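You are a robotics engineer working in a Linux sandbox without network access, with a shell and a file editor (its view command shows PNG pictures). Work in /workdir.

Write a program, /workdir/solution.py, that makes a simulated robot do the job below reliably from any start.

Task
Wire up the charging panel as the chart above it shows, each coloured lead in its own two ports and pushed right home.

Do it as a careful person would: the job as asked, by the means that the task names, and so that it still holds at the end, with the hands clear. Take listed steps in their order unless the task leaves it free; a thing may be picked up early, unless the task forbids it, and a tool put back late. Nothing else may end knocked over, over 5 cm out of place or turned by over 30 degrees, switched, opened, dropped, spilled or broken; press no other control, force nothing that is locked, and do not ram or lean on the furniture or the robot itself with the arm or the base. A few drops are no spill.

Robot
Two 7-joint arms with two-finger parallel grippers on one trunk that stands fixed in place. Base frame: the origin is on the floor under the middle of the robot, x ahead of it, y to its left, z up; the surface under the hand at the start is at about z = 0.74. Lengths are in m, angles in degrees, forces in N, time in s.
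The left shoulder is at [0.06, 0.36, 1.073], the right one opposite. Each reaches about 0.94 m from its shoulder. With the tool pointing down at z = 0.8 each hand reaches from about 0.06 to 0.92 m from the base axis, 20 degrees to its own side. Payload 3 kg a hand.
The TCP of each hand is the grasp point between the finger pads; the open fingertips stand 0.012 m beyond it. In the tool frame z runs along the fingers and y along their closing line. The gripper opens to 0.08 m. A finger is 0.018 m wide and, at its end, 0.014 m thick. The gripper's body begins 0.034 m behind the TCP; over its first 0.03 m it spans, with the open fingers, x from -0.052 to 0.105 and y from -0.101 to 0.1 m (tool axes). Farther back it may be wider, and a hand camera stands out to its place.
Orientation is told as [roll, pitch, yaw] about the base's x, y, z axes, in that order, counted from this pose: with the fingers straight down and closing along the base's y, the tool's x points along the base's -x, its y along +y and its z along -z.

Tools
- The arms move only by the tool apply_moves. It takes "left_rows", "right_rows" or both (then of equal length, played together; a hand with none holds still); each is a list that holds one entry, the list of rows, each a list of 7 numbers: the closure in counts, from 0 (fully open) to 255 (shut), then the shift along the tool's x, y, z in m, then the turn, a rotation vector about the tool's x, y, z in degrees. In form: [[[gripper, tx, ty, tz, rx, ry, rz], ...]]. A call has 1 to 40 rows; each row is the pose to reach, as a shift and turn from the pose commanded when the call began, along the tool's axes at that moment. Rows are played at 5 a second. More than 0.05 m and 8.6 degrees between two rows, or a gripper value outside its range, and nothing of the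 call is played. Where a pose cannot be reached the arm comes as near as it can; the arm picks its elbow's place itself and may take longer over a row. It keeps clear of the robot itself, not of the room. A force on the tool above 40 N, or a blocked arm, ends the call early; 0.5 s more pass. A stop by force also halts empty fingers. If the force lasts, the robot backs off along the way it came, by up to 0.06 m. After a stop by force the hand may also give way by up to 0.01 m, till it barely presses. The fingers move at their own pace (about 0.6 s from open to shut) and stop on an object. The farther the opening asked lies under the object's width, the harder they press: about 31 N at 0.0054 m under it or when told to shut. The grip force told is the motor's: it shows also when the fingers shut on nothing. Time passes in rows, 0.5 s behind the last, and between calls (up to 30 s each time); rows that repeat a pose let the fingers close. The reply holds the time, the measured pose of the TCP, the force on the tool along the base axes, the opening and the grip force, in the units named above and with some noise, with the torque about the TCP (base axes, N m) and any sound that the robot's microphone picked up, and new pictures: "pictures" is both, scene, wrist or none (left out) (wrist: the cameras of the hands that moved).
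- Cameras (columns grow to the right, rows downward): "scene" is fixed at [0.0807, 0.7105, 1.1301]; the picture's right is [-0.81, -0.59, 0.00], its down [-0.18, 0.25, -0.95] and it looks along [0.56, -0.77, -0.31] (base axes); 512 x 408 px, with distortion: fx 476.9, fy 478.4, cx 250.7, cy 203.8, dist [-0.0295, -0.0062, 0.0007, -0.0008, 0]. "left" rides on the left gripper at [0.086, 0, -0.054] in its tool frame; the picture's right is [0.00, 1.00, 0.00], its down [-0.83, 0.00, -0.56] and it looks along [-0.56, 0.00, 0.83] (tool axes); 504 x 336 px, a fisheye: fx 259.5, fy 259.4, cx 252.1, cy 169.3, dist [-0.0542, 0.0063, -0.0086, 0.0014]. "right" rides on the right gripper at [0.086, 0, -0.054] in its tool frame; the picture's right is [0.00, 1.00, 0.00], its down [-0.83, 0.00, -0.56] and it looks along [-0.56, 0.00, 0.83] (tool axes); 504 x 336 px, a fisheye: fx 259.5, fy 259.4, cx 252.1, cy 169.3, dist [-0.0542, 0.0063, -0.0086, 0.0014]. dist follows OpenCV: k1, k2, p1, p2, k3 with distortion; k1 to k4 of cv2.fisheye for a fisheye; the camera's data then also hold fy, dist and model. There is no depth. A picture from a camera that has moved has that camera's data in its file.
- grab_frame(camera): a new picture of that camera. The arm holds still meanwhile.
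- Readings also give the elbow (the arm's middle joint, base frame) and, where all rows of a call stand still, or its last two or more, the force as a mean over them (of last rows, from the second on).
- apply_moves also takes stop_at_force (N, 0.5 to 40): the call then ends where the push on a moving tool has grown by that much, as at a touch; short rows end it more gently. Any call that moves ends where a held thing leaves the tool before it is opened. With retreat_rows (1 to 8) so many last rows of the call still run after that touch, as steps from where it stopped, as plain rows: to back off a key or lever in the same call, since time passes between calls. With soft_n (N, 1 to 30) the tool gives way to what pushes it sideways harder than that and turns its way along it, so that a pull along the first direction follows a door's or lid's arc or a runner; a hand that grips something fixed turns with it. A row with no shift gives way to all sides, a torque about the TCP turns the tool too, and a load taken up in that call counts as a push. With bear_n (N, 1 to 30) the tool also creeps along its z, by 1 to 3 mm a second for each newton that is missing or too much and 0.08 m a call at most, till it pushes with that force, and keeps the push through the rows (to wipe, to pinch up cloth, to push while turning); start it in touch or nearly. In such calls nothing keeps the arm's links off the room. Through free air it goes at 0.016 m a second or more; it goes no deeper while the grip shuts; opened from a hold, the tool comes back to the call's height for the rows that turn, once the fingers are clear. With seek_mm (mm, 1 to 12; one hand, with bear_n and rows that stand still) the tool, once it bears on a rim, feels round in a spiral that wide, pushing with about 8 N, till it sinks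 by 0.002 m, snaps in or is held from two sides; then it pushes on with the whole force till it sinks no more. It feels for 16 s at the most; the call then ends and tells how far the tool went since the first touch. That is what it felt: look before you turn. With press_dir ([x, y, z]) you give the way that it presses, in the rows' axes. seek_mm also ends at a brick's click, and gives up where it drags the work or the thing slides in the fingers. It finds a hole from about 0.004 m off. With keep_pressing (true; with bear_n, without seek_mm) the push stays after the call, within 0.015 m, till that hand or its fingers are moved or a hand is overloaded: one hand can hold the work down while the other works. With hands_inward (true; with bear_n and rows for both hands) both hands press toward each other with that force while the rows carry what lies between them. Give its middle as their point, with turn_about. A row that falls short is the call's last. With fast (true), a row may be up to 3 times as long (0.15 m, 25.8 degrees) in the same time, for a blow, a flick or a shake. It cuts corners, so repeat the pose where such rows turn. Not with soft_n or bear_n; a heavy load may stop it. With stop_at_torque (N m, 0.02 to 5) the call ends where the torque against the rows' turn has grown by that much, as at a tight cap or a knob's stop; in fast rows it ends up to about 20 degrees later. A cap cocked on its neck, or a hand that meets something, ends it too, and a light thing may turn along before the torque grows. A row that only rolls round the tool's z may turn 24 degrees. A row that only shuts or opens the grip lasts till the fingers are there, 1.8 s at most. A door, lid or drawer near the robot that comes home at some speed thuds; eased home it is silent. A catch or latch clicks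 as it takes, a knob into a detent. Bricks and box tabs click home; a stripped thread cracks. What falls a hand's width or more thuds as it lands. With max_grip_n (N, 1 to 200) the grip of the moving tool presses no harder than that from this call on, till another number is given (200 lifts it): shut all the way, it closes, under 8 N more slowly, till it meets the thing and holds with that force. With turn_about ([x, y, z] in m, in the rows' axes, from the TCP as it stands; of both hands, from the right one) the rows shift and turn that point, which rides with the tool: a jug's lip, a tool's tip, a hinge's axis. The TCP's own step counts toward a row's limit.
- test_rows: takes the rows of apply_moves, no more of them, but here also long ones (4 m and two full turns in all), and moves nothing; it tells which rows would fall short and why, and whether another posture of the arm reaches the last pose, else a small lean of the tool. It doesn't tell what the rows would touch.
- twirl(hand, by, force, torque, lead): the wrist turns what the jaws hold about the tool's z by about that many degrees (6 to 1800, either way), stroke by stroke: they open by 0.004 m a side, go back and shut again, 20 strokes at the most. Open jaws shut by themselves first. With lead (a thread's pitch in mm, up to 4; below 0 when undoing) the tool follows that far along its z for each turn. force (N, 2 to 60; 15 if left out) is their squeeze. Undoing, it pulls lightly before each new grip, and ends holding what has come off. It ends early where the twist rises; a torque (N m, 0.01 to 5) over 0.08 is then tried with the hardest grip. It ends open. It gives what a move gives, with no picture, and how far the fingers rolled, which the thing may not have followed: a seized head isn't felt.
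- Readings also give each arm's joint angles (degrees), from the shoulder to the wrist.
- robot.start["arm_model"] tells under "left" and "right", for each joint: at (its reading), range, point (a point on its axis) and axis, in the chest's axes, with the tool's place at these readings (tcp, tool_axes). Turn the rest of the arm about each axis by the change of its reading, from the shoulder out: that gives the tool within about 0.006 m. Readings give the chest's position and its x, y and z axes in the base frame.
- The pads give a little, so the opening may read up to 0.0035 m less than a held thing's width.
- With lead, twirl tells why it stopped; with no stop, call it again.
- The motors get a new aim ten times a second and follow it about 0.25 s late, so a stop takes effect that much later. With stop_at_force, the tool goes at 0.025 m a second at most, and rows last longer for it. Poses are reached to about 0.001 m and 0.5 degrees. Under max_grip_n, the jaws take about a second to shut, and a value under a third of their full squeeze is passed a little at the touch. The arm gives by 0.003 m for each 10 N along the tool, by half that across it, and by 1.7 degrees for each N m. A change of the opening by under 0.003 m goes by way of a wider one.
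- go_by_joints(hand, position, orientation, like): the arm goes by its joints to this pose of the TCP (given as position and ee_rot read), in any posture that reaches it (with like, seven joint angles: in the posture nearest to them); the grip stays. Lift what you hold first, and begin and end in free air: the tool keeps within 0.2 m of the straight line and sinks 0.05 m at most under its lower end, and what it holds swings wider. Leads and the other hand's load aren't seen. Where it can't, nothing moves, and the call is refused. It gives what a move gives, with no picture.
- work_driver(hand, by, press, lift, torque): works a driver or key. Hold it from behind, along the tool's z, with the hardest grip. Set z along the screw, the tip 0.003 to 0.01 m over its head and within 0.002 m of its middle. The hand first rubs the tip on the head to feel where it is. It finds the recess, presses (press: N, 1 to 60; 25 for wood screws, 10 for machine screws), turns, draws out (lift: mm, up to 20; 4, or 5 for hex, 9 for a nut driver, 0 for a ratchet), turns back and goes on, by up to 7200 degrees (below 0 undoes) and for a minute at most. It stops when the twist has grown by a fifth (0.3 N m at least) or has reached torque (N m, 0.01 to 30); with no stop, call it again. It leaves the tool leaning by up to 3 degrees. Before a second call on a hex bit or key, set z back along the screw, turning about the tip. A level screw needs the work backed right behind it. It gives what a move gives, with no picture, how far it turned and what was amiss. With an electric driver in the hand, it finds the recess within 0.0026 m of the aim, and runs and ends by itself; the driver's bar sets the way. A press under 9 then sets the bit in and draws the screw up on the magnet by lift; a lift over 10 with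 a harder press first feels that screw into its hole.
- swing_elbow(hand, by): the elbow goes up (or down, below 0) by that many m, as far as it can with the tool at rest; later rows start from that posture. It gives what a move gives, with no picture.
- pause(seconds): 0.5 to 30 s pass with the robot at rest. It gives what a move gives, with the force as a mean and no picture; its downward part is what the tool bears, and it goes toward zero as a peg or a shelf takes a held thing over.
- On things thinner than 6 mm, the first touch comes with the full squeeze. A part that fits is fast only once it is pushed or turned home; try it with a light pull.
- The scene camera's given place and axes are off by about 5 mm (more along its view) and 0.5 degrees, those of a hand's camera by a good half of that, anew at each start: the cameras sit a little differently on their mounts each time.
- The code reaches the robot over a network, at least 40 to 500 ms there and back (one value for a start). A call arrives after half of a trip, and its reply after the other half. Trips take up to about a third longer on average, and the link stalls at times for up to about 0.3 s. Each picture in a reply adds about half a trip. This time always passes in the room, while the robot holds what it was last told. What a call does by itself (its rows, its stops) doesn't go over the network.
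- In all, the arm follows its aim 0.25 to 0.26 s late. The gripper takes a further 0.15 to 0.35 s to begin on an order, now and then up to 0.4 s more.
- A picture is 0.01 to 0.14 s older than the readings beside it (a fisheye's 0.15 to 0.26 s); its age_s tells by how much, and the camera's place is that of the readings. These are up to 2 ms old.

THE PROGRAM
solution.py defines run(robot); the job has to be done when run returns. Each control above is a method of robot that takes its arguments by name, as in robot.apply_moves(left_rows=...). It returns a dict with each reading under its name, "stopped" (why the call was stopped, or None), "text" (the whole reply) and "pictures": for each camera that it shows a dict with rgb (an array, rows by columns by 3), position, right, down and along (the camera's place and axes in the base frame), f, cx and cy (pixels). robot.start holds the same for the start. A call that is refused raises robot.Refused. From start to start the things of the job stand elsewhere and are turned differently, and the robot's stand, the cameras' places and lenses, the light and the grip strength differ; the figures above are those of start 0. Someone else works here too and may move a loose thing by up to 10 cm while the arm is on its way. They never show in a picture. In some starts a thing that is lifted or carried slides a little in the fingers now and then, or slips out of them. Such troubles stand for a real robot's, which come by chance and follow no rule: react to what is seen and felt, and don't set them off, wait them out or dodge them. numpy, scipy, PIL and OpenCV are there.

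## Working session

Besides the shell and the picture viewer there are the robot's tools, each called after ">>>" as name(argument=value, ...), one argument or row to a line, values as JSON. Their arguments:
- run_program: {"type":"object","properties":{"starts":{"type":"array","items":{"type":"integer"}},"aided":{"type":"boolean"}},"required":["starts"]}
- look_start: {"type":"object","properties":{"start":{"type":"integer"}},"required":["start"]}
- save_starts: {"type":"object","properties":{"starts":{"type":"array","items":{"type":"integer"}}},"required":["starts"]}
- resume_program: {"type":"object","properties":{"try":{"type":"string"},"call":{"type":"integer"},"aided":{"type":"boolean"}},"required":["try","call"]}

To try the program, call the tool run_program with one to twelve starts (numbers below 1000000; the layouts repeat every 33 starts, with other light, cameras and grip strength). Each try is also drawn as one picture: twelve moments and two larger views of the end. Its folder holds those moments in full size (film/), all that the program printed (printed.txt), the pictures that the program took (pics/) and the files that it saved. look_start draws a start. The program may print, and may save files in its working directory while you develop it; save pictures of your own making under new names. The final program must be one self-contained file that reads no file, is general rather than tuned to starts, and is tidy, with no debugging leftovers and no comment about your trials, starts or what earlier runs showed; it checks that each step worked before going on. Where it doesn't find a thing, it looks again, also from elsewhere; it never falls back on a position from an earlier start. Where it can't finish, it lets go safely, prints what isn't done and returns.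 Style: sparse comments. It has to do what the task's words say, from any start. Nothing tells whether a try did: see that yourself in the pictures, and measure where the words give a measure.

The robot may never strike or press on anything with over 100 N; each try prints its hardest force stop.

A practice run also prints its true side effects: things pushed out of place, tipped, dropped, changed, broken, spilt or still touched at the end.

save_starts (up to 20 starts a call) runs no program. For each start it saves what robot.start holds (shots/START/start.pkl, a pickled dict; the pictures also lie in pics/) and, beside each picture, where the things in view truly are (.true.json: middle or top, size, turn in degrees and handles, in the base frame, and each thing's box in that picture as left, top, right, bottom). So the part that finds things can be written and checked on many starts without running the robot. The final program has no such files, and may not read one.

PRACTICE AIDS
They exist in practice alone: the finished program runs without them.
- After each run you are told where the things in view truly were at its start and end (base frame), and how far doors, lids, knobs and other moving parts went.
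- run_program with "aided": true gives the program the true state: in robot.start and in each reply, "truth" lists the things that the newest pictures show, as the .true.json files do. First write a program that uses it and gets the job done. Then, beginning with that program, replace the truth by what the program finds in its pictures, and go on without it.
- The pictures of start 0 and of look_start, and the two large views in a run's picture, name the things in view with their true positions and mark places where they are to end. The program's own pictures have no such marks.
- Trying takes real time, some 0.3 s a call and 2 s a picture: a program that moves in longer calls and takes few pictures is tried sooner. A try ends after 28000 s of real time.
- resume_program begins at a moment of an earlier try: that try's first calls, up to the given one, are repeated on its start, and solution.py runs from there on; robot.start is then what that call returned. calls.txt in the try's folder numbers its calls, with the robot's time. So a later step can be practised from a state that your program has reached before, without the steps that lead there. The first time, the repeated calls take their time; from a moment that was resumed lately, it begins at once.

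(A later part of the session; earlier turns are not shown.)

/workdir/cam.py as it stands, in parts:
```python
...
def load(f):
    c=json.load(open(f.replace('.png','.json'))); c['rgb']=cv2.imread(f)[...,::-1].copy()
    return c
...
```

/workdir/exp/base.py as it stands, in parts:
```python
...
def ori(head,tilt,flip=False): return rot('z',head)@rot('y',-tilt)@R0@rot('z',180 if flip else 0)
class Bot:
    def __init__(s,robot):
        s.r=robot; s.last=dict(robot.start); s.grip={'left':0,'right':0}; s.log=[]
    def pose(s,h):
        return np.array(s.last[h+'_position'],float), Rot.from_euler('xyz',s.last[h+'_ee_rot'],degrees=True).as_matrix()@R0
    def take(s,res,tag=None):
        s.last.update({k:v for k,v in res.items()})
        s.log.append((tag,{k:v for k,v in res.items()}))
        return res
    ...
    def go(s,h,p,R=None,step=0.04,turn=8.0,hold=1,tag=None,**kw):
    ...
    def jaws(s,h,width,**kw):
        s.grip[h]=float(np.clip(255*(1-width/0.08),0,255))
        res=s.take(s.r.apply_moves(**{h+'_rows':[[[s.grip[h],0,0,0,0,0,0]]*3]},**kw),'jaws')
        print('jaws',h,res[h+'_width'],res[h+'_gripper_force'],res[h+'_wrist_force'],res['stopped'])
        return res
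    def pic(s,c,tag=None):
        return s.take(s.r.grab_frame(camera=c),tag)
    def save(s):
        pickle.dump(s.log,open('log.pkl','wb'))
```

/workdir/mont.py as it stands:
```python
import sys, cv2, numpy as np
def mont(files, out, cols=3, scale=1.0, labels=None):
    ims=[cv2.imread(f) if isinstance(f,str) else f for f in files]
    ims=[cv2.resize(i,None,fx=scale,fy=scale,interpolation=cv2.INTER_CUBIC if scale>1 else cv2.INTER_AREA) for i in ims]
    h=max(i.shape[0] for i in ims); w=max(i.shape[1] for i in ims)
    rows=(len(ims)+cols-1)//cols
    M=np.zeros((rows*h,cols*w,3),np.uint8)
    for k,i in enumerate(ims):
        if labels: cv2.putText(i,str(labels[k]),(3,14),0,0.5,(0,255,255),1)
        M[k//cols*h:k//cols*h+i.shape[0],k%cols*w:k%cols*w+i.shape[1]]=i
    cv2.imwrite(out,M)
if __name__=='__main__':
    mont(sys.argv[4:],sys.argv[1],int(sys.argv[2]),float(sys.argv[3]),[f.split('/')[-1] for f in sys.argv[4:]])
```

View /workdir/v/a.png

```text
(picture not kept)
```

```bash
cd /workdir; cat > exp/kin.py <<'E'
import pickle, numpy as np
from scipy.spatial.transform import Rotation as Rot
from scipy.optimize import least_squares
exec(open('/workdir/exp/base.py').read())
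d=pickle.load(open('/workdir/shots/0/start.pkl','rb'))
m=d['arm_model']['left']
at=np.radians(m['at']); rng=np.radians(m['range']); pt=np.array(m['point'])+[0,0,1.073]; ax=np.array(m['axis']); tcp=np.array(m['tcp'])+[0,0,1.073]; TA=np.array(m['tool_axes']).T
def fk(q):
    R=np.eye(3); t=np.zeros(3); A=[];P=[]
    for i in range(7):
        a=R@ax[i]; p=R@pt[i]+t; A.append(a);P.append(p)
        Q=Rot.from_rotvec(a*(q[i]-at[i])).as_matrix()
        R=Q@R; t=Q@(t-p)+p
    return R@tcp+t,R@TA,np.array(A),np.array(P)
def ik(p,R,q):
    q=q.copy()
    for it in range(60):
        x,Q,A,P=fk(q)
        e=np.r_[p-x,0.3*Rot.from_matrix(R@Q.T).as_rotvec()]
        if np.linalg.norm(e)<3e-4: return q
        J=np.r_[np.cross(A,x-P).T,0.3*A.T]
        for _ in range(2):
            dq=J.T@np.linalg.solve(J@J.T+1e-4*np.eye(6),e)
            bad=((q+dq<rng[:,0]+.03)&(dq<0))|((q+dq>rng[:,1]-.03)&(dq>0))
            if not bad.any(): break
            J[:,bad]=0
        q=np.clip(q+dq*min(1,0.3/np.abs(dq).max()),rng[:,0]+.03,rng[:,1]-.03)
    return None
for hd,T in ((0,28),(-40,28),(40,28),(-90,28),(90,28),(0,0)):
    print('head',hd,'tilt',T,' y from 0.5 to -0.3')
    for x in np.arange(0.80,0.39,-0.05):
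        s=''
        for y in np.arange(0.5,-0.31,-0.05):
            q0=np.radians([np.degrees(np.arctan2(0.36-y,x-0.06)),40,0,115,0,10,0]); q0[6]=q0[0]+np.radians(hd)
            q=ik(np.array([x,y,0.755]),ori(hd,T),q0)
            s+='   .' if q is None else '%4d'%np.degrees(q[5])
        print('%.2f'%x,s)
E
python3 exp/kin.py
cat exp/base.py > solution.py; cat >> solution.py <<'E'
def things(r):
    t=r.get('truth'); return t if isinstance(t,list) else t['things']
def run(robot):
    b=Bot(robot); T=28
    for t in things(robot.start):
        if t['name']=='swivel hook': o=np.array(t['centre'])-[0.505,0.545,0.767]
    for t in things(robot.start):
        if t['name']=='wet cell' and 'o' not in locals():
            c=[u['centre'] for u in things(robot.start) if u['name']=='wet cell']
            o=np.array([0.05*(round((c[0][0]-0.55)%0.105/0.05)%2),max(u[1] for u in c)+0.402,0])
    o=np.round(o/0.05)*0.05; print('offset',o)
    ports=[np.array([0.75,y,0.786])+o for y in (0.362,0.304,0.195,0.137,0.008,-0.050,-0.154,-0.212)]
    park={'left':[0.52,0.40,1.02],'right':[0.52,-0.40,1.02]}
    for h in park: b.go(h,park[h],ori(0,0)); b.jaws(h,0.032)
    def plugs(col):
        return [t for t in things(b.last) if t['name']==col+' banana plug']
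    def inhand(h,col,tag):
        p,R=b.pose(h)
        t=min(plugs(col),key=lambda t:np.linalg.norm(t['centre']-p))
        d=np.array(t['centre'])-p; f=-R[:,0]*np.cos(np.radians(T))+R[:,2]*np.sin(np.radians(T)); u=np.cross(f,R[:,1])
        print('   INHAND',tag,col,'fwd %.1f side %.1f up %.1f'%(1e3*d@f,1e3*d@R[:,1],1e3*d@u),t['yaw'],t['tilt'],t['centre'],b.last[h+'_width'])
    last=None
    for col,which,k in [('red','R',2),('red','free',1),('blue','L',5),('blue','free',6),('yellow','L',0),('yellow','free',4),('black','L',3),('black','free',7)]:
        b.pic('scene')
        P=[t for t in plugs(col) if t['centre'][2]<0.775]
        if len(P)<(1 if which=='free' else 2):
            b.pic('left'); b.pic('right'); P=[t for t in plugs(col) if t['centre'][2]<0.775]
        P.sort(key=lambda t:t['centre'][1]); t=P[0] if which=='R' else P[-1]
        print('PLUG',col,t['centre'],t['yaw'],t['tilt'])
        hd=t['yaw']-90; c=np.array(t['centre'])
        h='left' if c[1]+ports[k][1]>0 else 'right'
        if last and last!=h: b.go(last,park[last],ori(0,0))
        last=h
        a=np.array([np.cos(np.radians(hd)),np.sin(np.radians(hd)),0])
        g=c-0.021*a; g[2]=0.756
        b.go(h,g+[0,0,0.08]-0.02*a,ori(hd,T),pictures='wrist',tag='above')
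        b.go(h,g+[0,0,0.012],ori(hd,T))
        b.go(h,g,ori(hd,T),step=0.004,hold=1,tag='at')
        b.jaws(h,0,pictures='wrist'); inhand(h,col,'grip')
        b.go(h,g+[0,0,0.045],ori(hd,T),step=0.015,hold=0); inhand(h,col,'lift')
        p=ports[k]+[-0.028-0.018-0.012,0,0.008]
        b.go(h,[min(g[0],p[0]-0.03),p[1],0.815],ori(0,T),step=0.02,turn=5,hold=0)
        b.go(h,p,ori(0,T),step=0.015,turn=5,pictures='both',tag='pre'); inhand(h,col,'pre')
        R=b.pose(h)[1]
        r=b.take(robot.apply_moves(**{h+'_rows':[[[255,0,0,0,0,0,0]]*3]},bear_n=15,seek_mm=5,press_dir=(R.T@[1,0,0]).tolist()))
        print('  SEEK',r['time_s'],[l for l in r['text'].split('\n') if 'heard' in l or 'went' in l or 'stopped' in l],r[h+'_position']-ports[k]); inhand(h,col,'in')
        b.jaws(h,0.032)
        p=b.pose(h)[0]
        b.go(h,p+[-0.02,0,0.04],step=0.02,hold=0)
        b.go(h,[0.56+o[0],p[1],0.97],ori(0,0),pictures='wrist')
    b.go(last,park[last],ori(0,0),pictures='both')
    b.save()
E
```

```text
head 0 tilt 28  y from 0.5 to -0.3
0.80    4   2   1   1   1   3   5   8  11  16  21  29   .   .   .   .   .
0.75   -2  -4  -5  -5  -4  -3  -1   1   4   9  13  19  27  41   .   .   .
0.70   -8 -10 -11 -11 -11  -9  -7  -4   0   3   8  13  19  27  40   .   .
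0.65  -14 -16 -17 -18 -17 -15 -13  -9  -6  -1   3   8  14  21  29  45   .
0.60  -19 -22 -23 -24 -23 -21 -18 -14 -10  -5   0   4  10  17  24  33   .
0.55  -25 -28 -30 -30 -29 -27 -23 -19 -14  -9  -4   1   7  14  21  29  40
0.50  -30   .   .  21   .   . -28 -23 -18 -12  -6   0   5  11  18  26  35
0.45    .   .   .  25   .   .   . -27 -21 -14  -8  -2   3  10  17  24  32
0.40    .   .  31   .   .   .   .   . -23 -16  -9  -3   3   9  16  23  30
head -40 tilt 28  y from 0.5 to -0.3
0.80   23  19  16  14  12  11  10  11  12  14  17  22  34   .   .   .   .
0.75   17  13  10   7   5   4   3   3   4   6   8  12  17  25   .   .   .
0.70   11   7   4   1   0  -2  -3  -3  -2   0   1   4   9  14  22   .   .
0.65    6   2  -1  -4  -7  -8  -9  -9  -8  -7  -4  -1   2   7  13  22   .
0.60    2  -2  -6 -10 -12 -14 -15 -15 -14 -13 -10  -6  -2   1   7  14  24
0.55   -1  -6 -11 -15 -18 -21 -22 -22 -20 -18 -15 -12  -7  -2   2   9  17
0.50   -4 -10 -16 -21 -25 -27 -28 -28 -26 -24 -20 -16 -11  -6  -1   5  12
0.45   -7 -14 -21 -26   .   .   .   .   . -29 -25 -20 -15 -10  -4   1   8
0.40   -9  10  11   .   .   .   .   .   .   . -29 -23 -18 -12  -6   0   6
head 40 tilt 28  y from 0.5 to -0.3
0.80   10  11  13  15  18  21  25  30  35  42  53   .   .   .   .   .   .
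0.75    3   4   6   8  11  14  18  23  28  34  41  50   .   .   .   .   .
0.70   -3  -1   0   2   5   9  13  18  23  28  34  41  51   .   .   .   .
0.65   -9  -8  -6  -3   0   4   8  13  18  24  30  36  44  53   .   .   .
0.60  -15 -14 -11  -8  -4   0   4   9  15  20  26  32  39  47  58   .   .
0.55  -21 -20 -17 -13  -9  -4   0   6  12  18  24  30  36  43  52  66   .
0.50  -28 -26 -23 -19 -14  -8  -2   3   9  16  22  28  34  41  48  58   .
0.45    .   .   . -25 -18 -11  -5   1   8  14  21  27  32  39  46  55  69
0.40    .   .   .   . -23 -15  -6   0   7  14  19  25  32  38  45  53  64
head -90 tilt 28  y from 0.5 to -0.3
0.80   65  59  55  52  49  47  45  44  45  46  51   .   .   .   .   .   .
0.75   55  50  47  43  40  38  36  35  35  35  36  39  45   .   .   .   .
0.70   48  44  40  37  34  31  29  28  27  27  28  29  32  37   .   .   .
0.65   43  38  35  31  28  25  23  21  20  20  20  21  23  27  32  42   .
0.60   38  34  30  26  22  19  17  15  14  13  13  14  16  19  23  28  40
0.55   34  30  25  21  17  14  11   9   7   7   7   8  10  12  16  20  27
0.50   31  26  21  17  12   8   5   2   1   0   0   1   3   6   9  14  19
0.45   28  23  17  12   7   2   0  -3  -5  -5  -5  -4  -2   0   4   8  13
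0.40   26  20  14   9  10  -2  -7 -10 -12 -12 -11 -10  -8  -4  -1   3   8
head 90 tilt 28  y from 0.5 to -0.3
0.80   46  47  49  53  56  61  68   .   .   .   .   .   .   .   .   .   .
0.75   37  39  41  44  48  52  57  62  70   .   .   .   .   .   .   .   .
0.70   30  32  35  37  41  45  50  55  61  68  80   .   .   .   .   .   .
0.65   24  26  29  32  36  40  44  50  55  61  69  83   .   .   .   .   .
0.60   18  21  24  27  31  35  41  46  50  56  64  74   .   .   .   .   .
0.55   12  15  19  22  26  31  36  41  47  53  61  70  83   .   .   .   .
0.50    6  10  13  18  22  28  33  38  44  51  58  67  79   .   .   .   .
0.45    0   4   8  13  18  24  31  36  43  50  58  67  78   .   .   .   .
0.40   -5   0   4   9  16  22  28  35  42  50  58  67  79   .   .   .   .
head 0 tilt 0  y from 0.5 to -0.3
0.80   49  48  47  47  47  48  50  53  58   .   .   .   .   .   .   .   .
0.75   40  39  39  38  39  40  41  43  46  50  56   .   .   .   .   .   .
0.70   34  32  32  32  32  33  34  36  38  42  46  51  59   .   .   .   .
0.65   27  26  26  25  26  27  28  30  32  35  39  43  48  56   .   .   .
0.60   22  21  20  20  20  21  22  24  27  29  33  37  41  47  56   .   .
0.55   17  15  15  14  15  16  17  19  21  24  28  31  36  41  48  57   .
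0.50   12  10   9   9  10  11  12  14  17  20  23  27  31  36  42  49  62
0.45    7   5   4   4   4   6   7  10  12  15  19  23  27  32  37  44  53
0.40    1   0   0  -1   0   0   2   5   8  11  15  19  23  28  34  40  47
```

>>> run_program(
  starts=[0,4],
  aided=true,
)

```text
start 0: the program ran to its end; ended at 237 s after 104 calls; force stops 2, the hardest at 40 N; side effects: none; picture: runs/006_start0/film.png
truly, at the start (base frame, m): red patch lead middle [0.574, 0.032, 0.743]; red banana plug middle [0.681, 0.039, 0.747], turned 69.0 degrees; red banana plug middle [0.659, -0.044, 0.747], turned 70.0 degrees; yellow patch lead middle [0.514, 0.363, 0.743]; yellow banana plug middle [0.68, 0.36, 0.747], turned 61.0 degrees; yellow banana plug middle [0.605, 0.224, 0.747], turned 61.0 degrees; blue patch lead middle [0.544, 0.119, 0.745]; blue banana plug middle [0.644, 0.163, 0.747], turned 90.0 degrees; blue banana plug middle [0.65, 0.074, 0.747], turned 86.0 degrees; black patch lead middle [0.49, -0.218, 0.743]; black banana plug middle [0.605, -0.098, 0.747], turned 108.0 degrees; black banana plug middle [0.653, -0.246, 0.747], turned 108.0 degrees; wire guard middle [0.61, 0.54, 0.783], turned 90.0 degrees; swivel hook middle [0.505, 0.545, 0.767], turned -90.0 degrees; wet cell middle [0.55, -0.402, 0.792], turned -94.0 degrees; wet cell middle [0.655, -0.402, 0.792], turned -88.0 degrees
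truly, at the end (base frame, m): red patch lead middle [0.721, 0.14, 0.771]; red banana plug middle [0.68, 0.048, 0.748], turned -47.0 degrees; red banana plug middle [0.742, 0.195, 0.786], turned 90.0 degrees; yellow patch lead middle [0.63, 0.185, 0.76]; yellow banana plug middle [0.743, 0.362, 0.786], turned 90.0 degrees; yellow banana plug middle [0.743, 0.007, 0.786], turned 90.0 degrees; blue patch lead middle [0.648, -0.067, 0.759]; blue banana plug middle [0.743, -0.051, 0.786], turned 90.0 degrees; blue banana plug middle [0.686, 0.017, 0.747], turned 172.0 degrees; black patch lead middle [0.629, -0.039, 0.76]; black banana plug middle [0.743, 0.137, 0.786], turned 90.0 degrees; black banana plug middle [0.743, -0.216, 0.786], turned 90.0 degrees; wet cell middle [0.55, -0.402, 0.792], turned -94.0 degrees; wet cell middle [0.55, -0.487, 0.792], turned -87.0 degrees; wet cell middle [0.655, -0.402, 0.792], turned -88.0 degrees; wet cell middle [0.655, -0.487, 0.792], turned 86.0 degrees
t 0.0317 0.1 [-1.0, -1.3, 0.2] None
None left t 204.9 pos [0.7019 0.137  0.8347] err 0.7mm 0.0deg F [-0.7, 0.5, -0.5] w 0.0315 j [64.7, 50.0, -42.6, 108.8, 63.2, 15.5, -19.7] None
None left t 206.7 pos [0.5598 0.1362 0.9693] err 0.8mm 0.2deg F [-0.5, -1.0, 0.0] w 0.0315 j [96.3, 27.2, -75.9, 123.6, 32.9, 54.4, 1.4] None
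PLUG black [0.645, -0.247, 0.748] 32.0 90
None left t 209.1 pos [0.5219 0.3994 1.0194] err 2.1mm 0.1deg F [0.7, 0.8, 0.7] w 0.0315 j [110.3, 23.2, -117.5, 137.7, 25.0, 56.2, -23.8] None
above right t 211.5 pos [ 0.6223 -0.2115  0.8383] err 2.6mm 0.4deg F [-0.4, 0.0, -0.3] w 0.032 j [76.4, 45.7, -55.2, 123.8, 17.7, 26.8, 73.7] None
None right t 212.7 pos [ 0.6331 -0.2285  0.7675] err 1.2mm 0.3deg F [0.4, -1.4, 0.9] w 0.032 j [66.8, 52.9, -46.0, 120.1, 21.0, 19.8, 72.2] None
at right t 214.1 pos [ 0.6359 -0.2301  0.7552] err 2.4mm 0.3deg F [-0.7, -0.2, 0.4] w 0.032 j [65.3, 54.4, -44.6, 118.9, 21.5, 19.0, 72.2] None
jaws right 0.0138 31.5 [0.3, -0.1, -0.4] None
   INHAND grip black fwd 18.8 side 0.1 up -7.2 32.0 90 [0.646, -0.246, 0.748] 0.0138
None right t 217.2 pos [ 0.6338 -0.2302  0.8007] err 1.1mm 0.2deg F [0.5, -0.4, -0.8] w 0.0138 j [69.5, 49.3, -49.7, 121.8, 19.5, 22.4, 72.0] None
   INHAND lift black fwd 19.7 side -0.2 up -7.7 32.0 90 [0.644, -0.247, 0.793] 0.0138
None right t 220.3 pos [ 0.634  -0.2117  0.8147] err 0.4mm 0.5deg F [0.2, 0.9, -0.8] w 0.0138 j [34.2, 32.2, -19.2, 132.8, -5.6, -10.5, 26.2] None
pre right t 222.1 pos [ 0.6914 -0.2129  0.7937] err 1.1mm 0.2deg F [-0.8, -0.3, 0.3] w 0.0138 j [26.5, 39.7, -13.9, 120.3, -6.7, -6.1, 24.7] None
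   INHAND pre black fwd 19.6 side -0.2 up -7.7 90.0 90 [0.711, -0.213, 0.786] 0.0138
  SEEK 230.3 ['the right tool went since the first touch: [0.0176, -0.0033, 0.0009]', 'heard: snap', 'stopped in row 3 (right hand): it sank and bears again, or is held from two sides; the commanded pose is now the measured one'] [-0.026  -0.004   0.0083]
   INHAND in black fwd 19.2 side 0.1 up -7.9 90.0 89 [0.743, -0.216, 0.786] 0.0138
jaws right 0.032 0.1 [0.7, -0.1, 0.5] None
None right t 233.1 pos [ 0.7044 -0.2156  0.8334] err 1.1mm 0.0deg F [0.4, -0.2, -0.6] w 0.032 j [25.7, 35.0, -13.6, 119.3, -7.4, 0.7, 23.4] None
None right t 234.9 pos [ 0.5607 -0.2171  0.9697] err 1.3mm 0.2deg F [-0.3, 0.2, 0.2] w 0.032 j [20.5, 3.1, -4.5, 131.0, 0.3, 46.0, 15.5] None
None right t 236.7 pos [ 0.5173 -0.3991  1.0213] err 3.1mm 0.2deg F [0.1, 0.4, -0.2] w 0.032 j [9.8, -12.0, -14.5, 139.5, -3.6, 52.1, -2.0] None

start 4: the program ran to its end; ended at 303 s after 122 calls; force stops 5, the hardest at 56 N; side effects: cb red lead a is still touched; picture: runs/006_start4/film.png
truly, at the start (base frame, m): red patch lead middle [0.635, -0.104, 0.743]; red banana plug middle [0.733, -0.053, 0.747], turned 97.0 degrees; red banana plug middle [0.742, -0.132, 0.747], turned 97.0 degrees; yellow patch lead middle [0.585, 0.188, 0.743]; yellow banana plug middle [0.731, 0.265, 0.747], turned 90.0 degrees; yellow banana plug middle [0.73, 0.109, 0.747], turned 90.0 degrees; blue patch lead middle [0.642, 0.042, 0.743]; blue banana plug middle [0.748, 0.073, 0.747], turned 85.0 degrees; blue banana plug middle [0.741, -0.007, 0.747], turned 85.0 degrees; black patch lead middle [0.525, -0.281, 0.743]; black banana plug middle [0.664, -0.19, 0.747], turned 95.0 degrees; black banana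 plug middle [0.677, -0.345, 0.747], turned 95.0 degrees; swivel hook middle [0.555, 0.445, 0.767], turned -90.0 degrees; wire guard middle [0.66, 0.44, 0.783], turned 90.0 degrees; wet cell middle [0.6, -0.503, 0.792], turned -94.0 degrees
truly, at the end (base frame, m): red patch lead middle [0.526, -0.363, 0.915]; red banana plug middle [0.523, -0.416, 1.04], turned -14.0 degrees; red banana plug middle [0.532, -0.41, 0.755], turned 151.0 degrees; yellow patch lead middle [0.671, 0.126, 0.751]; yellow banana plug middle [0.793, 0.261, 0.786], turned 90.0 degrees; yellow banana plug middle [0.781, -0.076, 0.747], turned 34.0 degrees; blue patch lead middle [0.633, -0.163, 0.746]; blue banana plug middle [0.715, -0.114, 0.748], turned -32.0 degrees; blue banana plug middle [0.693, -0.065, 0.748], turned -48.0 degrees; black patch lead middle [0.67, -0.137, 0.754]; black banana plug middle [0.792, 0.036, 0.786], turned 90.0 degrees; black banana plug middle [0.774, -0.344, 0.748], turned 53.0 degrees; wet cell middle [0.6, -0.503, 0.792], turned -94.0 degrees; swivel hook middle [0.555, 0.445, 0.767], turned -90.0 degrees; bulb middle [0.56, 0.55, 0.773], turned 90.0 degrees; wire guard middle [0.66, 0.44, 0.783], turned 90.0 degrees
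 0.0011]', 'heard: snap', 'stopped in row 3 (right hand): it sank and bears again, or is held from two sides; the commanded pose is now the measured one'] [-0.0264 -0.0002  0.0098]
   INHAND in black fwd 18.6 side 0.3 up -9.3 89.0 91 [0.792, 0.037, 0.786] 0.0139
jaws right 0.0318 0.1 [-0.6, -0.1, -0.2] None
None right t 258.5 pos [0.7525 0.0368 0.8349] err 1.3mm 0.0deg F [-0.5, -0.3, -0.6] w 0.0318 j [30.7, 53.5, -0.3, 78.8, -29.6, 27.7, 54.7] None
None right t 260.5 pos [0.6114 0.0383 0.9708] err 2.2mm 0.2deg F [0.1, 0.0, 0.6] w 0.0318 j [22.5, 29.4, 15.9, 93.5, -9.3, 58.4, 41.3] None
PLUG black [0.665, -0.342, 0.748] 28.0 90
above right t 264.1 pos [ 0.646  -0.3078  0.8368] err 2.2mm 0.2deg F [0.4, 0.4, -0.5] w 0.0318 j [27.1, 28.0, -19.2, 122.3, -39.8, 28.3, 107.6] None
None right t 265.7 pos [ 0.654  -0.323   0.7677] err 1.3mm 0.3deg F [-0.2, -0.9, -0.9] w 0.0318 j [27.4, 39.0, -21.8, 118.3, -39.3, 20.9, 109.6] None
at right t 267.3 pos [ 0.6545 -0.3235  0.7557] err 0.7mm 0.2deg F [0.1, 0.3, -0.1] w 0.0318 j [31.5, 41.9, -25.8, 118.2, -34.6, 18.0, 107.5] None
jaws right 0.0135 21.4 [-0.4, 0.4, 1.1] None
   INHAND grip black fwd 28.0 side 0.4 up -7.9 28.0 90 [0.668, -0.348, 0.748] 0.0135
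None right t 270.9 pos [ 0.6548 -0.3233  0.7996] err 1.4mm 0.1deg F [-0.1, 1.5, -1.2] w 0.0135 j [34.7, 36.1, -28.7, 121.0, -30.7, 20.9, 102.3] None
   INHAND lift black fwd 28.0 side 0.0 up -8.6 28.0 89 [0.668, -0.348, 0.791] 0.0135
None right t 274.3 pos [ 0.6558 -0.3106  0.8165] err 2.2mm 0.4deg F [0.9, -0.4, -0.7] w 0.0135 j [12.5, 32.5, -16.4, 125.5, -58.3, -9.4, 60.6] None
pre right t 276.5 pos [ 0.7413 -0.3133  0.7926] err 2.0mm 0.4deg F [0.0, 0.0, 0.4] w 0.0135 j [-5.1, 43.5, 3.5, 108.2, -51.0, 1.0, 47.9] None
   INHAND pre black fwd 27.7 side 0.4 up -8.5 90.0 89 [0.769, -0.313, 0.784] 0.0135
  SEEK 294.9 ['the right tool went since the first touch: [0.0041, -0.0052, -0.0016]'] [-0.0481 -0.0062  0.0045]
   INHAND in black fwd 24.1 side 0.2 up -5.4 89.0 102 [0.776, -0.318, 0.785] 0.0136
jaws right 0.0316 0.0 [-0.1, 0.3, -0.5] None
None right t 298.5 pos [ 0.7348 -0.3194  0.8325] err 4.0mm 0.0deg F [0.6, -0.4, -0.3] w 0.0316 j [-8.7, 37.4, 7.3, 112.6, -47.5, 3.5, 42.9] None
None right t 300.5 pos [ 0.6102 -0.3175  0.9722] err 2.3mm 0.1deg F [-0.5, -0.6, -0.5] w 0.0316 j [-34.9, 9.9, 40.1, 124.4, -8.7, 48.3, 10.6] None
None right t 302.5 pos [ 0.518  -0.3995  1.0188] err 2.4mm 0.1deg F [0.2, -0.5, -1.2] w 0.0316 j [-39.2, -13.5, 33.7, 139.4, 9.3, 52.2, -12.0] None
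```

```bash
cd /workdir; for s in 0 4; do grep -E "PLUG|INHAND (grip|pre)|SEEK" runs/006_start$s/printed.txt | sed 's/tool went since the first touch//; s/stopped in row 3.*measured one//' | cut -c1-110; echo; done; python3 - <<'E'
import pickle
from mont import mont
for s in (0,4):
    L=pickle.load(open(f'runs/006_start{s}/log.pkl','rb'))
    ims=[]
    for tag,r in L:
        if r.get('pictures') and tag is None and 'scene' in r['pictures']:
            ims.append(r['pictures']['scene']['rgb'][100:,:,::-1].copy())
    mont(ims[1:9],f'v/s{s}.png',4,0.95)
E
```

```text
PLUG red [0.659, -0.044, 0.747] 70.0 90
   INHAND grip red fwd 21.3 side -0.6 up -7.8 70.0 90 [0.66, -0.043, 0.748] 0.014
   INHAND pre red fwd 20.9 side -0.2 up -8.8 90.0 90 [0.712, 0.193, 0.784] 0.014
  SEEK 27.2 ['the left : [0.0173, 0.0007, 0.0019]', 'heard: snap', ''] [-0.0282 -0.0008  0.0085]
PLUG red [0.685, 0.056, 0.748] -107.0 90
   INHAND grip red fwd -16.0 side -8.3 up -121.1 -107.0 90 [0.685, 0.056, 0.748] 0.0002
   INHAND pre red fwd 51.7 side -109.5 up -8.6 90.0 90 [0.743, 0.195, 0.786] 0.0002
  SEEK 57.9 ['the left : [-0.0001, -0.0046, -0.002]', ''] [-0.0137 -0.0039  0.0064]
PLUG blue [0.644, 0.163, 0.748] 89.0 90
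   INHAND grip blue fwd 21.1 side 0.1 up -7.2 89.0 90 [0.645, 0.163, 0.748] 0.0136
   INHAND pre blue fwd 20.9 side 0.0 up -7.4 90.0 90 [0.713, -0.05, 0.787] 0.0136
  SEEK 82.7 ['the left : [0.0061, -0.0003, 0.0002]', 'heard: snap', ''] [-0.0275 -0.0015  0.0074]
PLUG blue [0.623, 0.036, 0.748] -157.0 90
   INHAND grip blue fwd 26.3 side -0.8 up -19.7 -158.0 91 [0.626, 0.039, 0.747] 0.0001
   INHAND pre blue fwd 51.2 side 102.7 up -8.1 90.0 90 [0.743, -0.051, 0.786] 0.0001
  SEEK 127.3 ['the right : [0.0003, 0.0065, 0.0005]'] [-0.024   0.0069  0.0085]
PLUG yellow [0.68, 0.36, 0.747] 61.0 90
   INHAND grip yellow fwd 20.8 side -0.4 up -9.8 61.0 90 [0.68, 0.36, 0.748] 0.0134
   INHAND pre yellow fwd 21.1 side -0.1 up -10.4 90.0 90 [0.712, 0.362, 0.783] 0.0134
  SEEK 154.3 ['the left : [0.018, -0.0009, 0.0032]', 'heard: snap', ''] [-0.0277 -0.0004  0.0102]
PLUG yellow [0.604, 0.223, 0.748] 63.0 90
   INHAND grip yellow fwd 21.3 side -0.0 up -8.5 63.0 90 [0.605, 0.223, 0.747] 0.0137
   INHAND pre yellow fwd 21.3 side -0.3 up -7.8 90.0 89 [0.713, 0.008, 0.786] 0.0137
  SEEK 179.2 ['the left : [0.0064, -0.0001, 0.0002]', 'heard: snap', ''] [-0.0281 -0.0011  0.0084]
PLUG black [0.605, -0.098, 0.748] 108.0 90
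   INHAND grip black fwd 20.6 side 0.7 up -9.4 108.0 90 [0.605, -0.098, 0.747] 0.0137
   INHAND pre black fwd 21.2 side -0.2 up -8.6 90.0 90 [0.714, 0.137, 0.785] 0.0137
  SEEK 202.0 ['the left : [0.0162, 0.0, 0.0008]', 'heard: snap', ''] [-0.0278 -0.0002  0.0091]
PLUG black [0.645, -0.247, 0.748] 32.0 90
   INHAND grip black fwd 18.8 side 0.1 up -7.2 32.0 90 [0.646, -0.246, 0.748] 0.0138
   INHAND pre black fwd 19.6 side -0.2 up -7.7 90.0 90 [0.711, -0.213, 0.786] 0.0138
  SEEK 230.3 ['the right : [0.0176, -0.0033, 0.0009]', 'heard: snap', ''] [-0.026  -0.004   0.0083]

PLUG red [0.742, -0.132, 0.747] 97.0 90
   INHAND grip red fwd 21.9 side -0.5 up -7.9 96.0 90 [0.742, -0.132, 0.748] 0.014
   INHAND pre red fwd 21.4 side 0.1 up -7.5 90.0 90 [0.764, 0.094, 0.787] 0.014
  SEEK 30.2 ['the right : [0.0061, -0.0001, 0.0002]', 'heard: snap', ''] [-0.0286 -0.0001  0.0083]
PLUG red [0.737, -0.037, 0.748] -123.0 90
   INHAND grip red fwd 10.2 side -110.2 up -63.8 90.0 90 [0.793, 0.095, 0.786] 0.0
   INHAND pre red fwd 50.0 side -109.2 up -6.9 90.0 90 [0.793, 0.095, 0.786] 0.0
  SEEK 97.2 ['the left : [0.0001, 0.0002, 0.0]'] [-0.0135 -0.0004  0.0076]
PLUG blue [0.748, 0.072, 0.748] 83.0 90
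   INHAND grip blue fwd 26.6 side -3.1 up -19.6 79.0 91 [0.754, 0.072, 0.747] 0.0031
   INHAND pre blue fwd 19.0 side 29.6 up -58.4 80.0 90 [0.753, 0.067, 0.748] 0.0035
  SEEK 129.3 ['the right : [0.0129, 0.0183, -0.0042]', ''] [-0.028   0.2043  0.0133]
PLUG blue [0.753, 0.067, 0.748] 80.0 90
   INHAND grip blue fwd 21.0 side 0.3 up -6.9 80.0 91 [0.753, 0.068, 0.748] 0.0139
   INHAND pre blue fwd 20.6 side -0.7 up -7.4 91.0 91 [0.762, -0.252, 0.785] 0.0144
  SEEK 154.8 ['the right : [0.0, 0.0135, 0.0009]'] [-0.0456  0.0147  0.0067]
PLUG yellow [0.731, 0.265, 0.747] 90.0 90
   INHAND grip yellow fwd 20.9 side -0.6 up -11.3 90.0 90 [0.731, 0.264, 0.747] 0.0134
   INHAND pre yellow fwd 21.4 side -0.3 up -11.1 90.0 90 [0.765, 0.262, 0.783] 0.0134
  SEEK 187.3 ['the left : [0.0179, -0.0009, 0.0024]', 'heard: snap', ''] [-0.028  -0.0005  0.0103]
PLUG yellow [0.731, 0.109, 0.748] 91.0 90
   INHAND grip yellow fwd 20.7 side -0.2 up -9.6 90.0 90 [0.731, 0.107, 0.747] 0.0139
   INHAND pre yellow fwd 17.0 side -0.3 up 5.7 94.0 140 [0.726, -0.063, 0.82] 0.0138
  SEEK 224.3 ['the left : [0.0531, -0.0006, -0.0002]', 'heard: pop'] [-0.0377  0.029   0.0283]
PLUG black [0.664, -0.19, 0.748] 95.0 90
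   INHAND grip black fwd 19.0 side -0.7 up -10.1 94.0 92 [0.663, -0.191, 0.748] 0.014
   INHAND pre black fwd 19.7 side -0.1 up -9.9 89.0 93 [0.76, 0.037, 0.785] 0.0139
  SEEK 254.8 ['the right : [0.0113, -0.0002, 0.0011]', 'heard: snap', ''] [-0.0264 -0.0002  0.0098]
PLUG black [0.665, -0.342, 0.748] 28.0 90
   INHAND grip black fwd 28.0 side 0.4 up -7.9 28.0 90 [0.668, -0.348, 0.748] 0.0135
   INHAND pre black fwd 27.7 side 0.4 up -8.5 90.0 89 [0.769, -0.313, 0.784] 0.0135
  SEEK 294.9 ['the right : [0.0041, -0.0052, -0.0016]'] [-0.0481 -0.0062  0.0045]
```

View /workdir/v/s0.png

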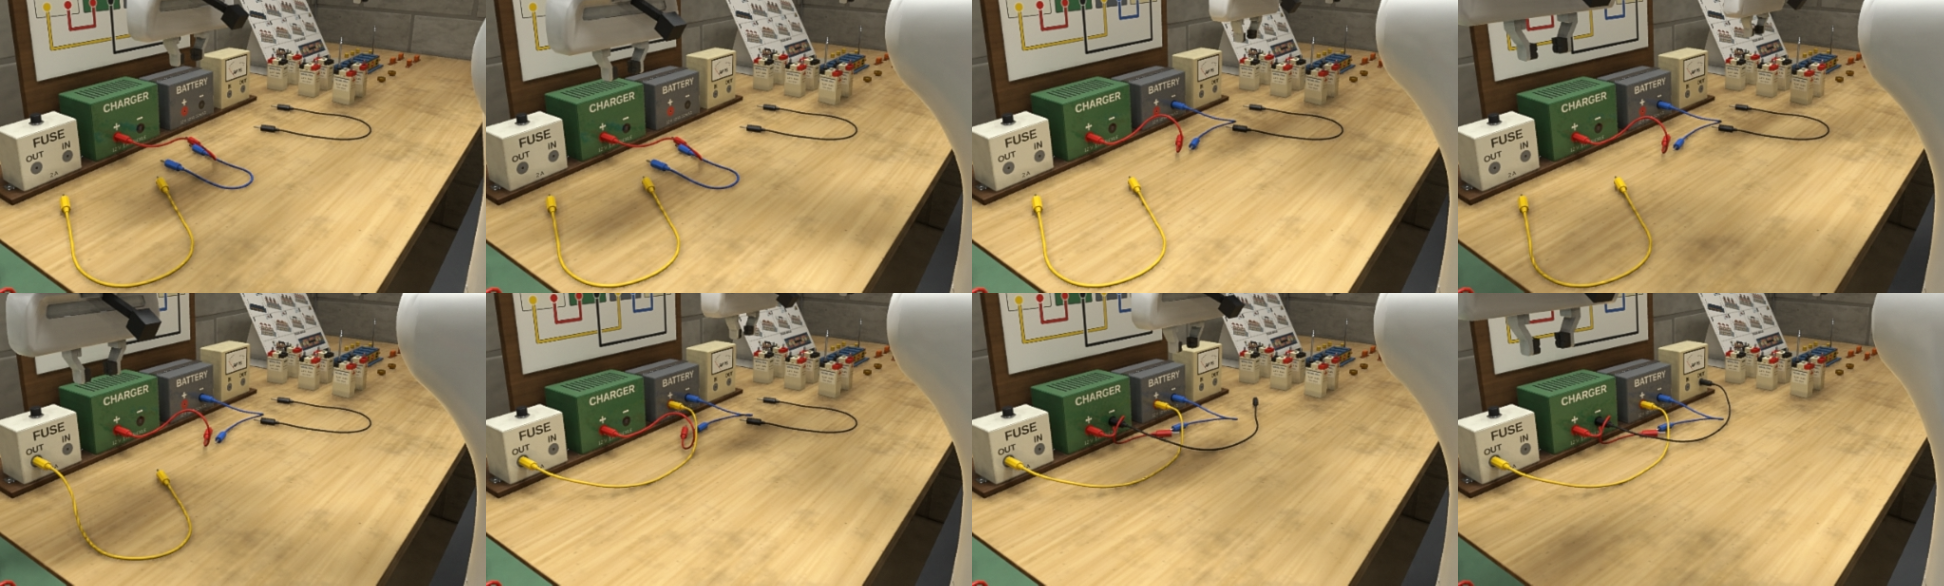

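View /workdir/v/s4.png

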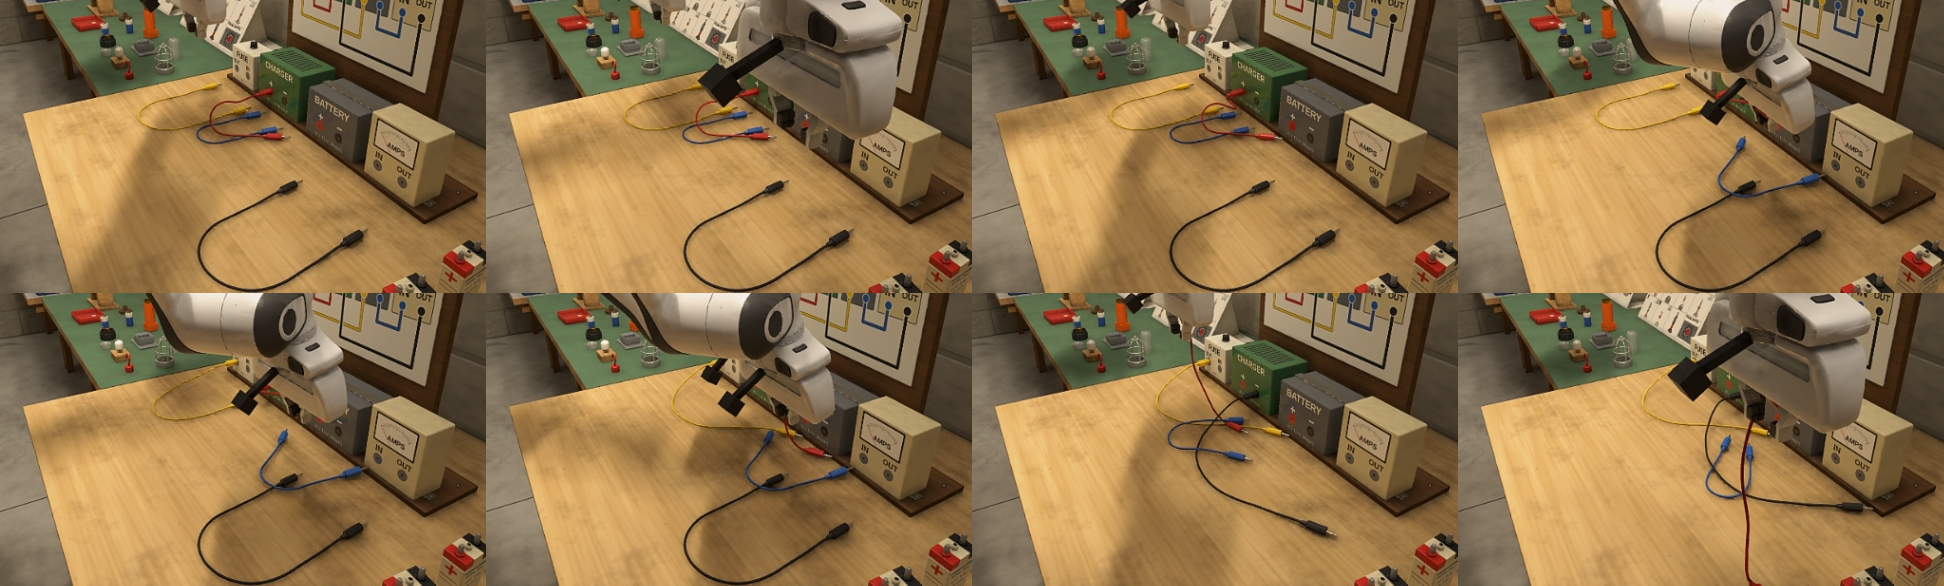

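```bash
cd /workdir; sed -i "s/        print(tag,h,'t'.*/        if s.loud: print(tag,h,res['time_s'],q,'%.1fmm %.1fdeg'%(1e3*np.linalg.norm(q-p),e),(res['stopped'] or '')[:60])/; s/        print('jaws'.*/        pass/; s/s.log=\[\]/s.log=[]; s.loud=False/" exp/base.py
cat exp/base.py > solution.py; cat >> solution.py <<'E'
def things(r):
    t=r.get('truth'); return t if isinstance(t,list) else t['things']
def run(robot):
    b=Bot(robot); T=28
    S={0.5685:(0,0,0),0.5122:(4,0.05,-0.1),0.5223:(1,0.05,-0.05),0.4987:(10,0,-0.05)}
    sid,ox,oy=S[min(S,key=lambda k:abs(k-robot.start['left_position'][0]))]; o=np.array([ox,oy,0])
    ports=[np.array([0.75,y,0.786])+o for y in (0.3615,0.3035,0.195,0.137,0.007,-0.051,-0.158,-0.216)]
    park={'left':[0.52,0.40,1.02],'right':[0.52,-0.40,1.02]}
    for h,s in (('left',1),('right',-1)): b.go(h,[0.52,0.22*s,1.02],ori(0,35),pictures='wrist',tag='cal',hold=2)
    for h in park: b.go(h,park[h],ori(0,0))
    for h,y in (('left',0.22),('right',-0.08)):
        b.go(h,o+[0.62,y,0.87],ori(25,22),pictures='wrist',tag='cal',hold=2)
        b.go(h,o+[0.62,y,0.87],ori(-25,22),pictures='wrist',tag='cal',hold=2)
        b.go(h,o+[0.60,y,0.95],ori(0,0),pictures='wrist',tag='cal',hold=2)
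        b.go(h,park[h],ori(0,0)); b.jaws(h,0.032)
    def plugs(col): return sorted([t for t in things(b.last) if t['name']==col+' banana plug'],key=lambda t:t['centre'][1])
    for col,h,i,k in [('red','left',-1,1 if sid!=4 else 2),('blue','right',0,6 if sid!=4 else 5)]:
        b.pic('scene'); t=plugs(col)[i]
        hd=(t['yaw'])%180-90; c=np.array(t['centre'])
        a=np.array([np.cos(np.radians(hd)),np.sin(np.radians(hd)),0])
        g=c-0.0215*a; g[2]=0.756
        b.go(h,g+[0,0,0.08]-0.02*a,ori(hd,T),pictures='wrist',tag='above')
        b.go(h,g+[0,0,0.012],ori(hd,T))
        b.go(h,g,ori(hd,T),step=0.004,hold=1,tag='at')
        b.jaws(h,0,pictures='wrist')
        b.go(h,g+[0,0,0.045],ori(hd,T),step=0.015,hold=0)
        p=ports[k]+[-0.028-0.018-0.012,0,0.008]
        if sid==1:
            b.go(h,[g[0]-0.1,(g[1]+p[1])/2,0.80],ori(0,T),step=0.02,turn=5,hold=0,pictures='scene',tag='s')
            b.go(h,[g[0]-0.1,p[1],0.80],ori(0,T),step=0.02,turn=5,hold=0,pictures='scene',tag='s')
        elif sid==10:
            b.go(h,[g[0]-0.05,g[1],1.12],ori(0,T),step=0.02,turn=5,hold=3,pictures='scene',tag='s')
            b.go(h,[g[0]-0.05,p[1],1.12],ori(0,T),step=0.02,turn=5,hold=3)
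            b.go(h,[g[0]-0.05,p[1],0.95],ori(0,T),step=0.02,turn=5,hold=3,pictures='scene',tag='s')
        else:
            b.go(h,[g[0],(g[1]+p[1])/2,0.80],ori(0,T),step=0.02,turn=5,hold=0,pictures='scene',tag='s')
            b.go(h,[min(g[0],p[0]-0.01),p[1],0.80],ori(0,T),step=0.02,turn=5,hold=0,pictures='scene',tag='s')
        b.go(h,p,ori(0,T),step=0.015,turn=5,pictures='wrist',tag='pre')
        R=b.pose(h)[1]
        r=b.take(robot.apply_moves(**{h+'_rows':[[[255,0,0,0,0,0,0]]*3]},bear_n=15,seek_mm=5,press_dir=(R.T@[1,0,0]).tolist()))
        print(col,[l[-30:] for l in r['text'].split('\n') if 'heard' in l or 'went' in l],r[h+'_position']-ports[k])
        b.jaws(h,0.032)
        p=b.pose(h)[0]
        b.go(h,p+[-0.01,0,0.06],step=0.02,hold=0)
        b.go(h,[0.58+o[0],p[1]+(-0.08 if col=='red' else 0.08),0.97],ori(0,0),pictures='wrist',tag='s',hold=2)
        b.go(h,park[h],ori(0,0),pictures='scene',tag='s')
    b.save()
E
```

```text
(no output)
```

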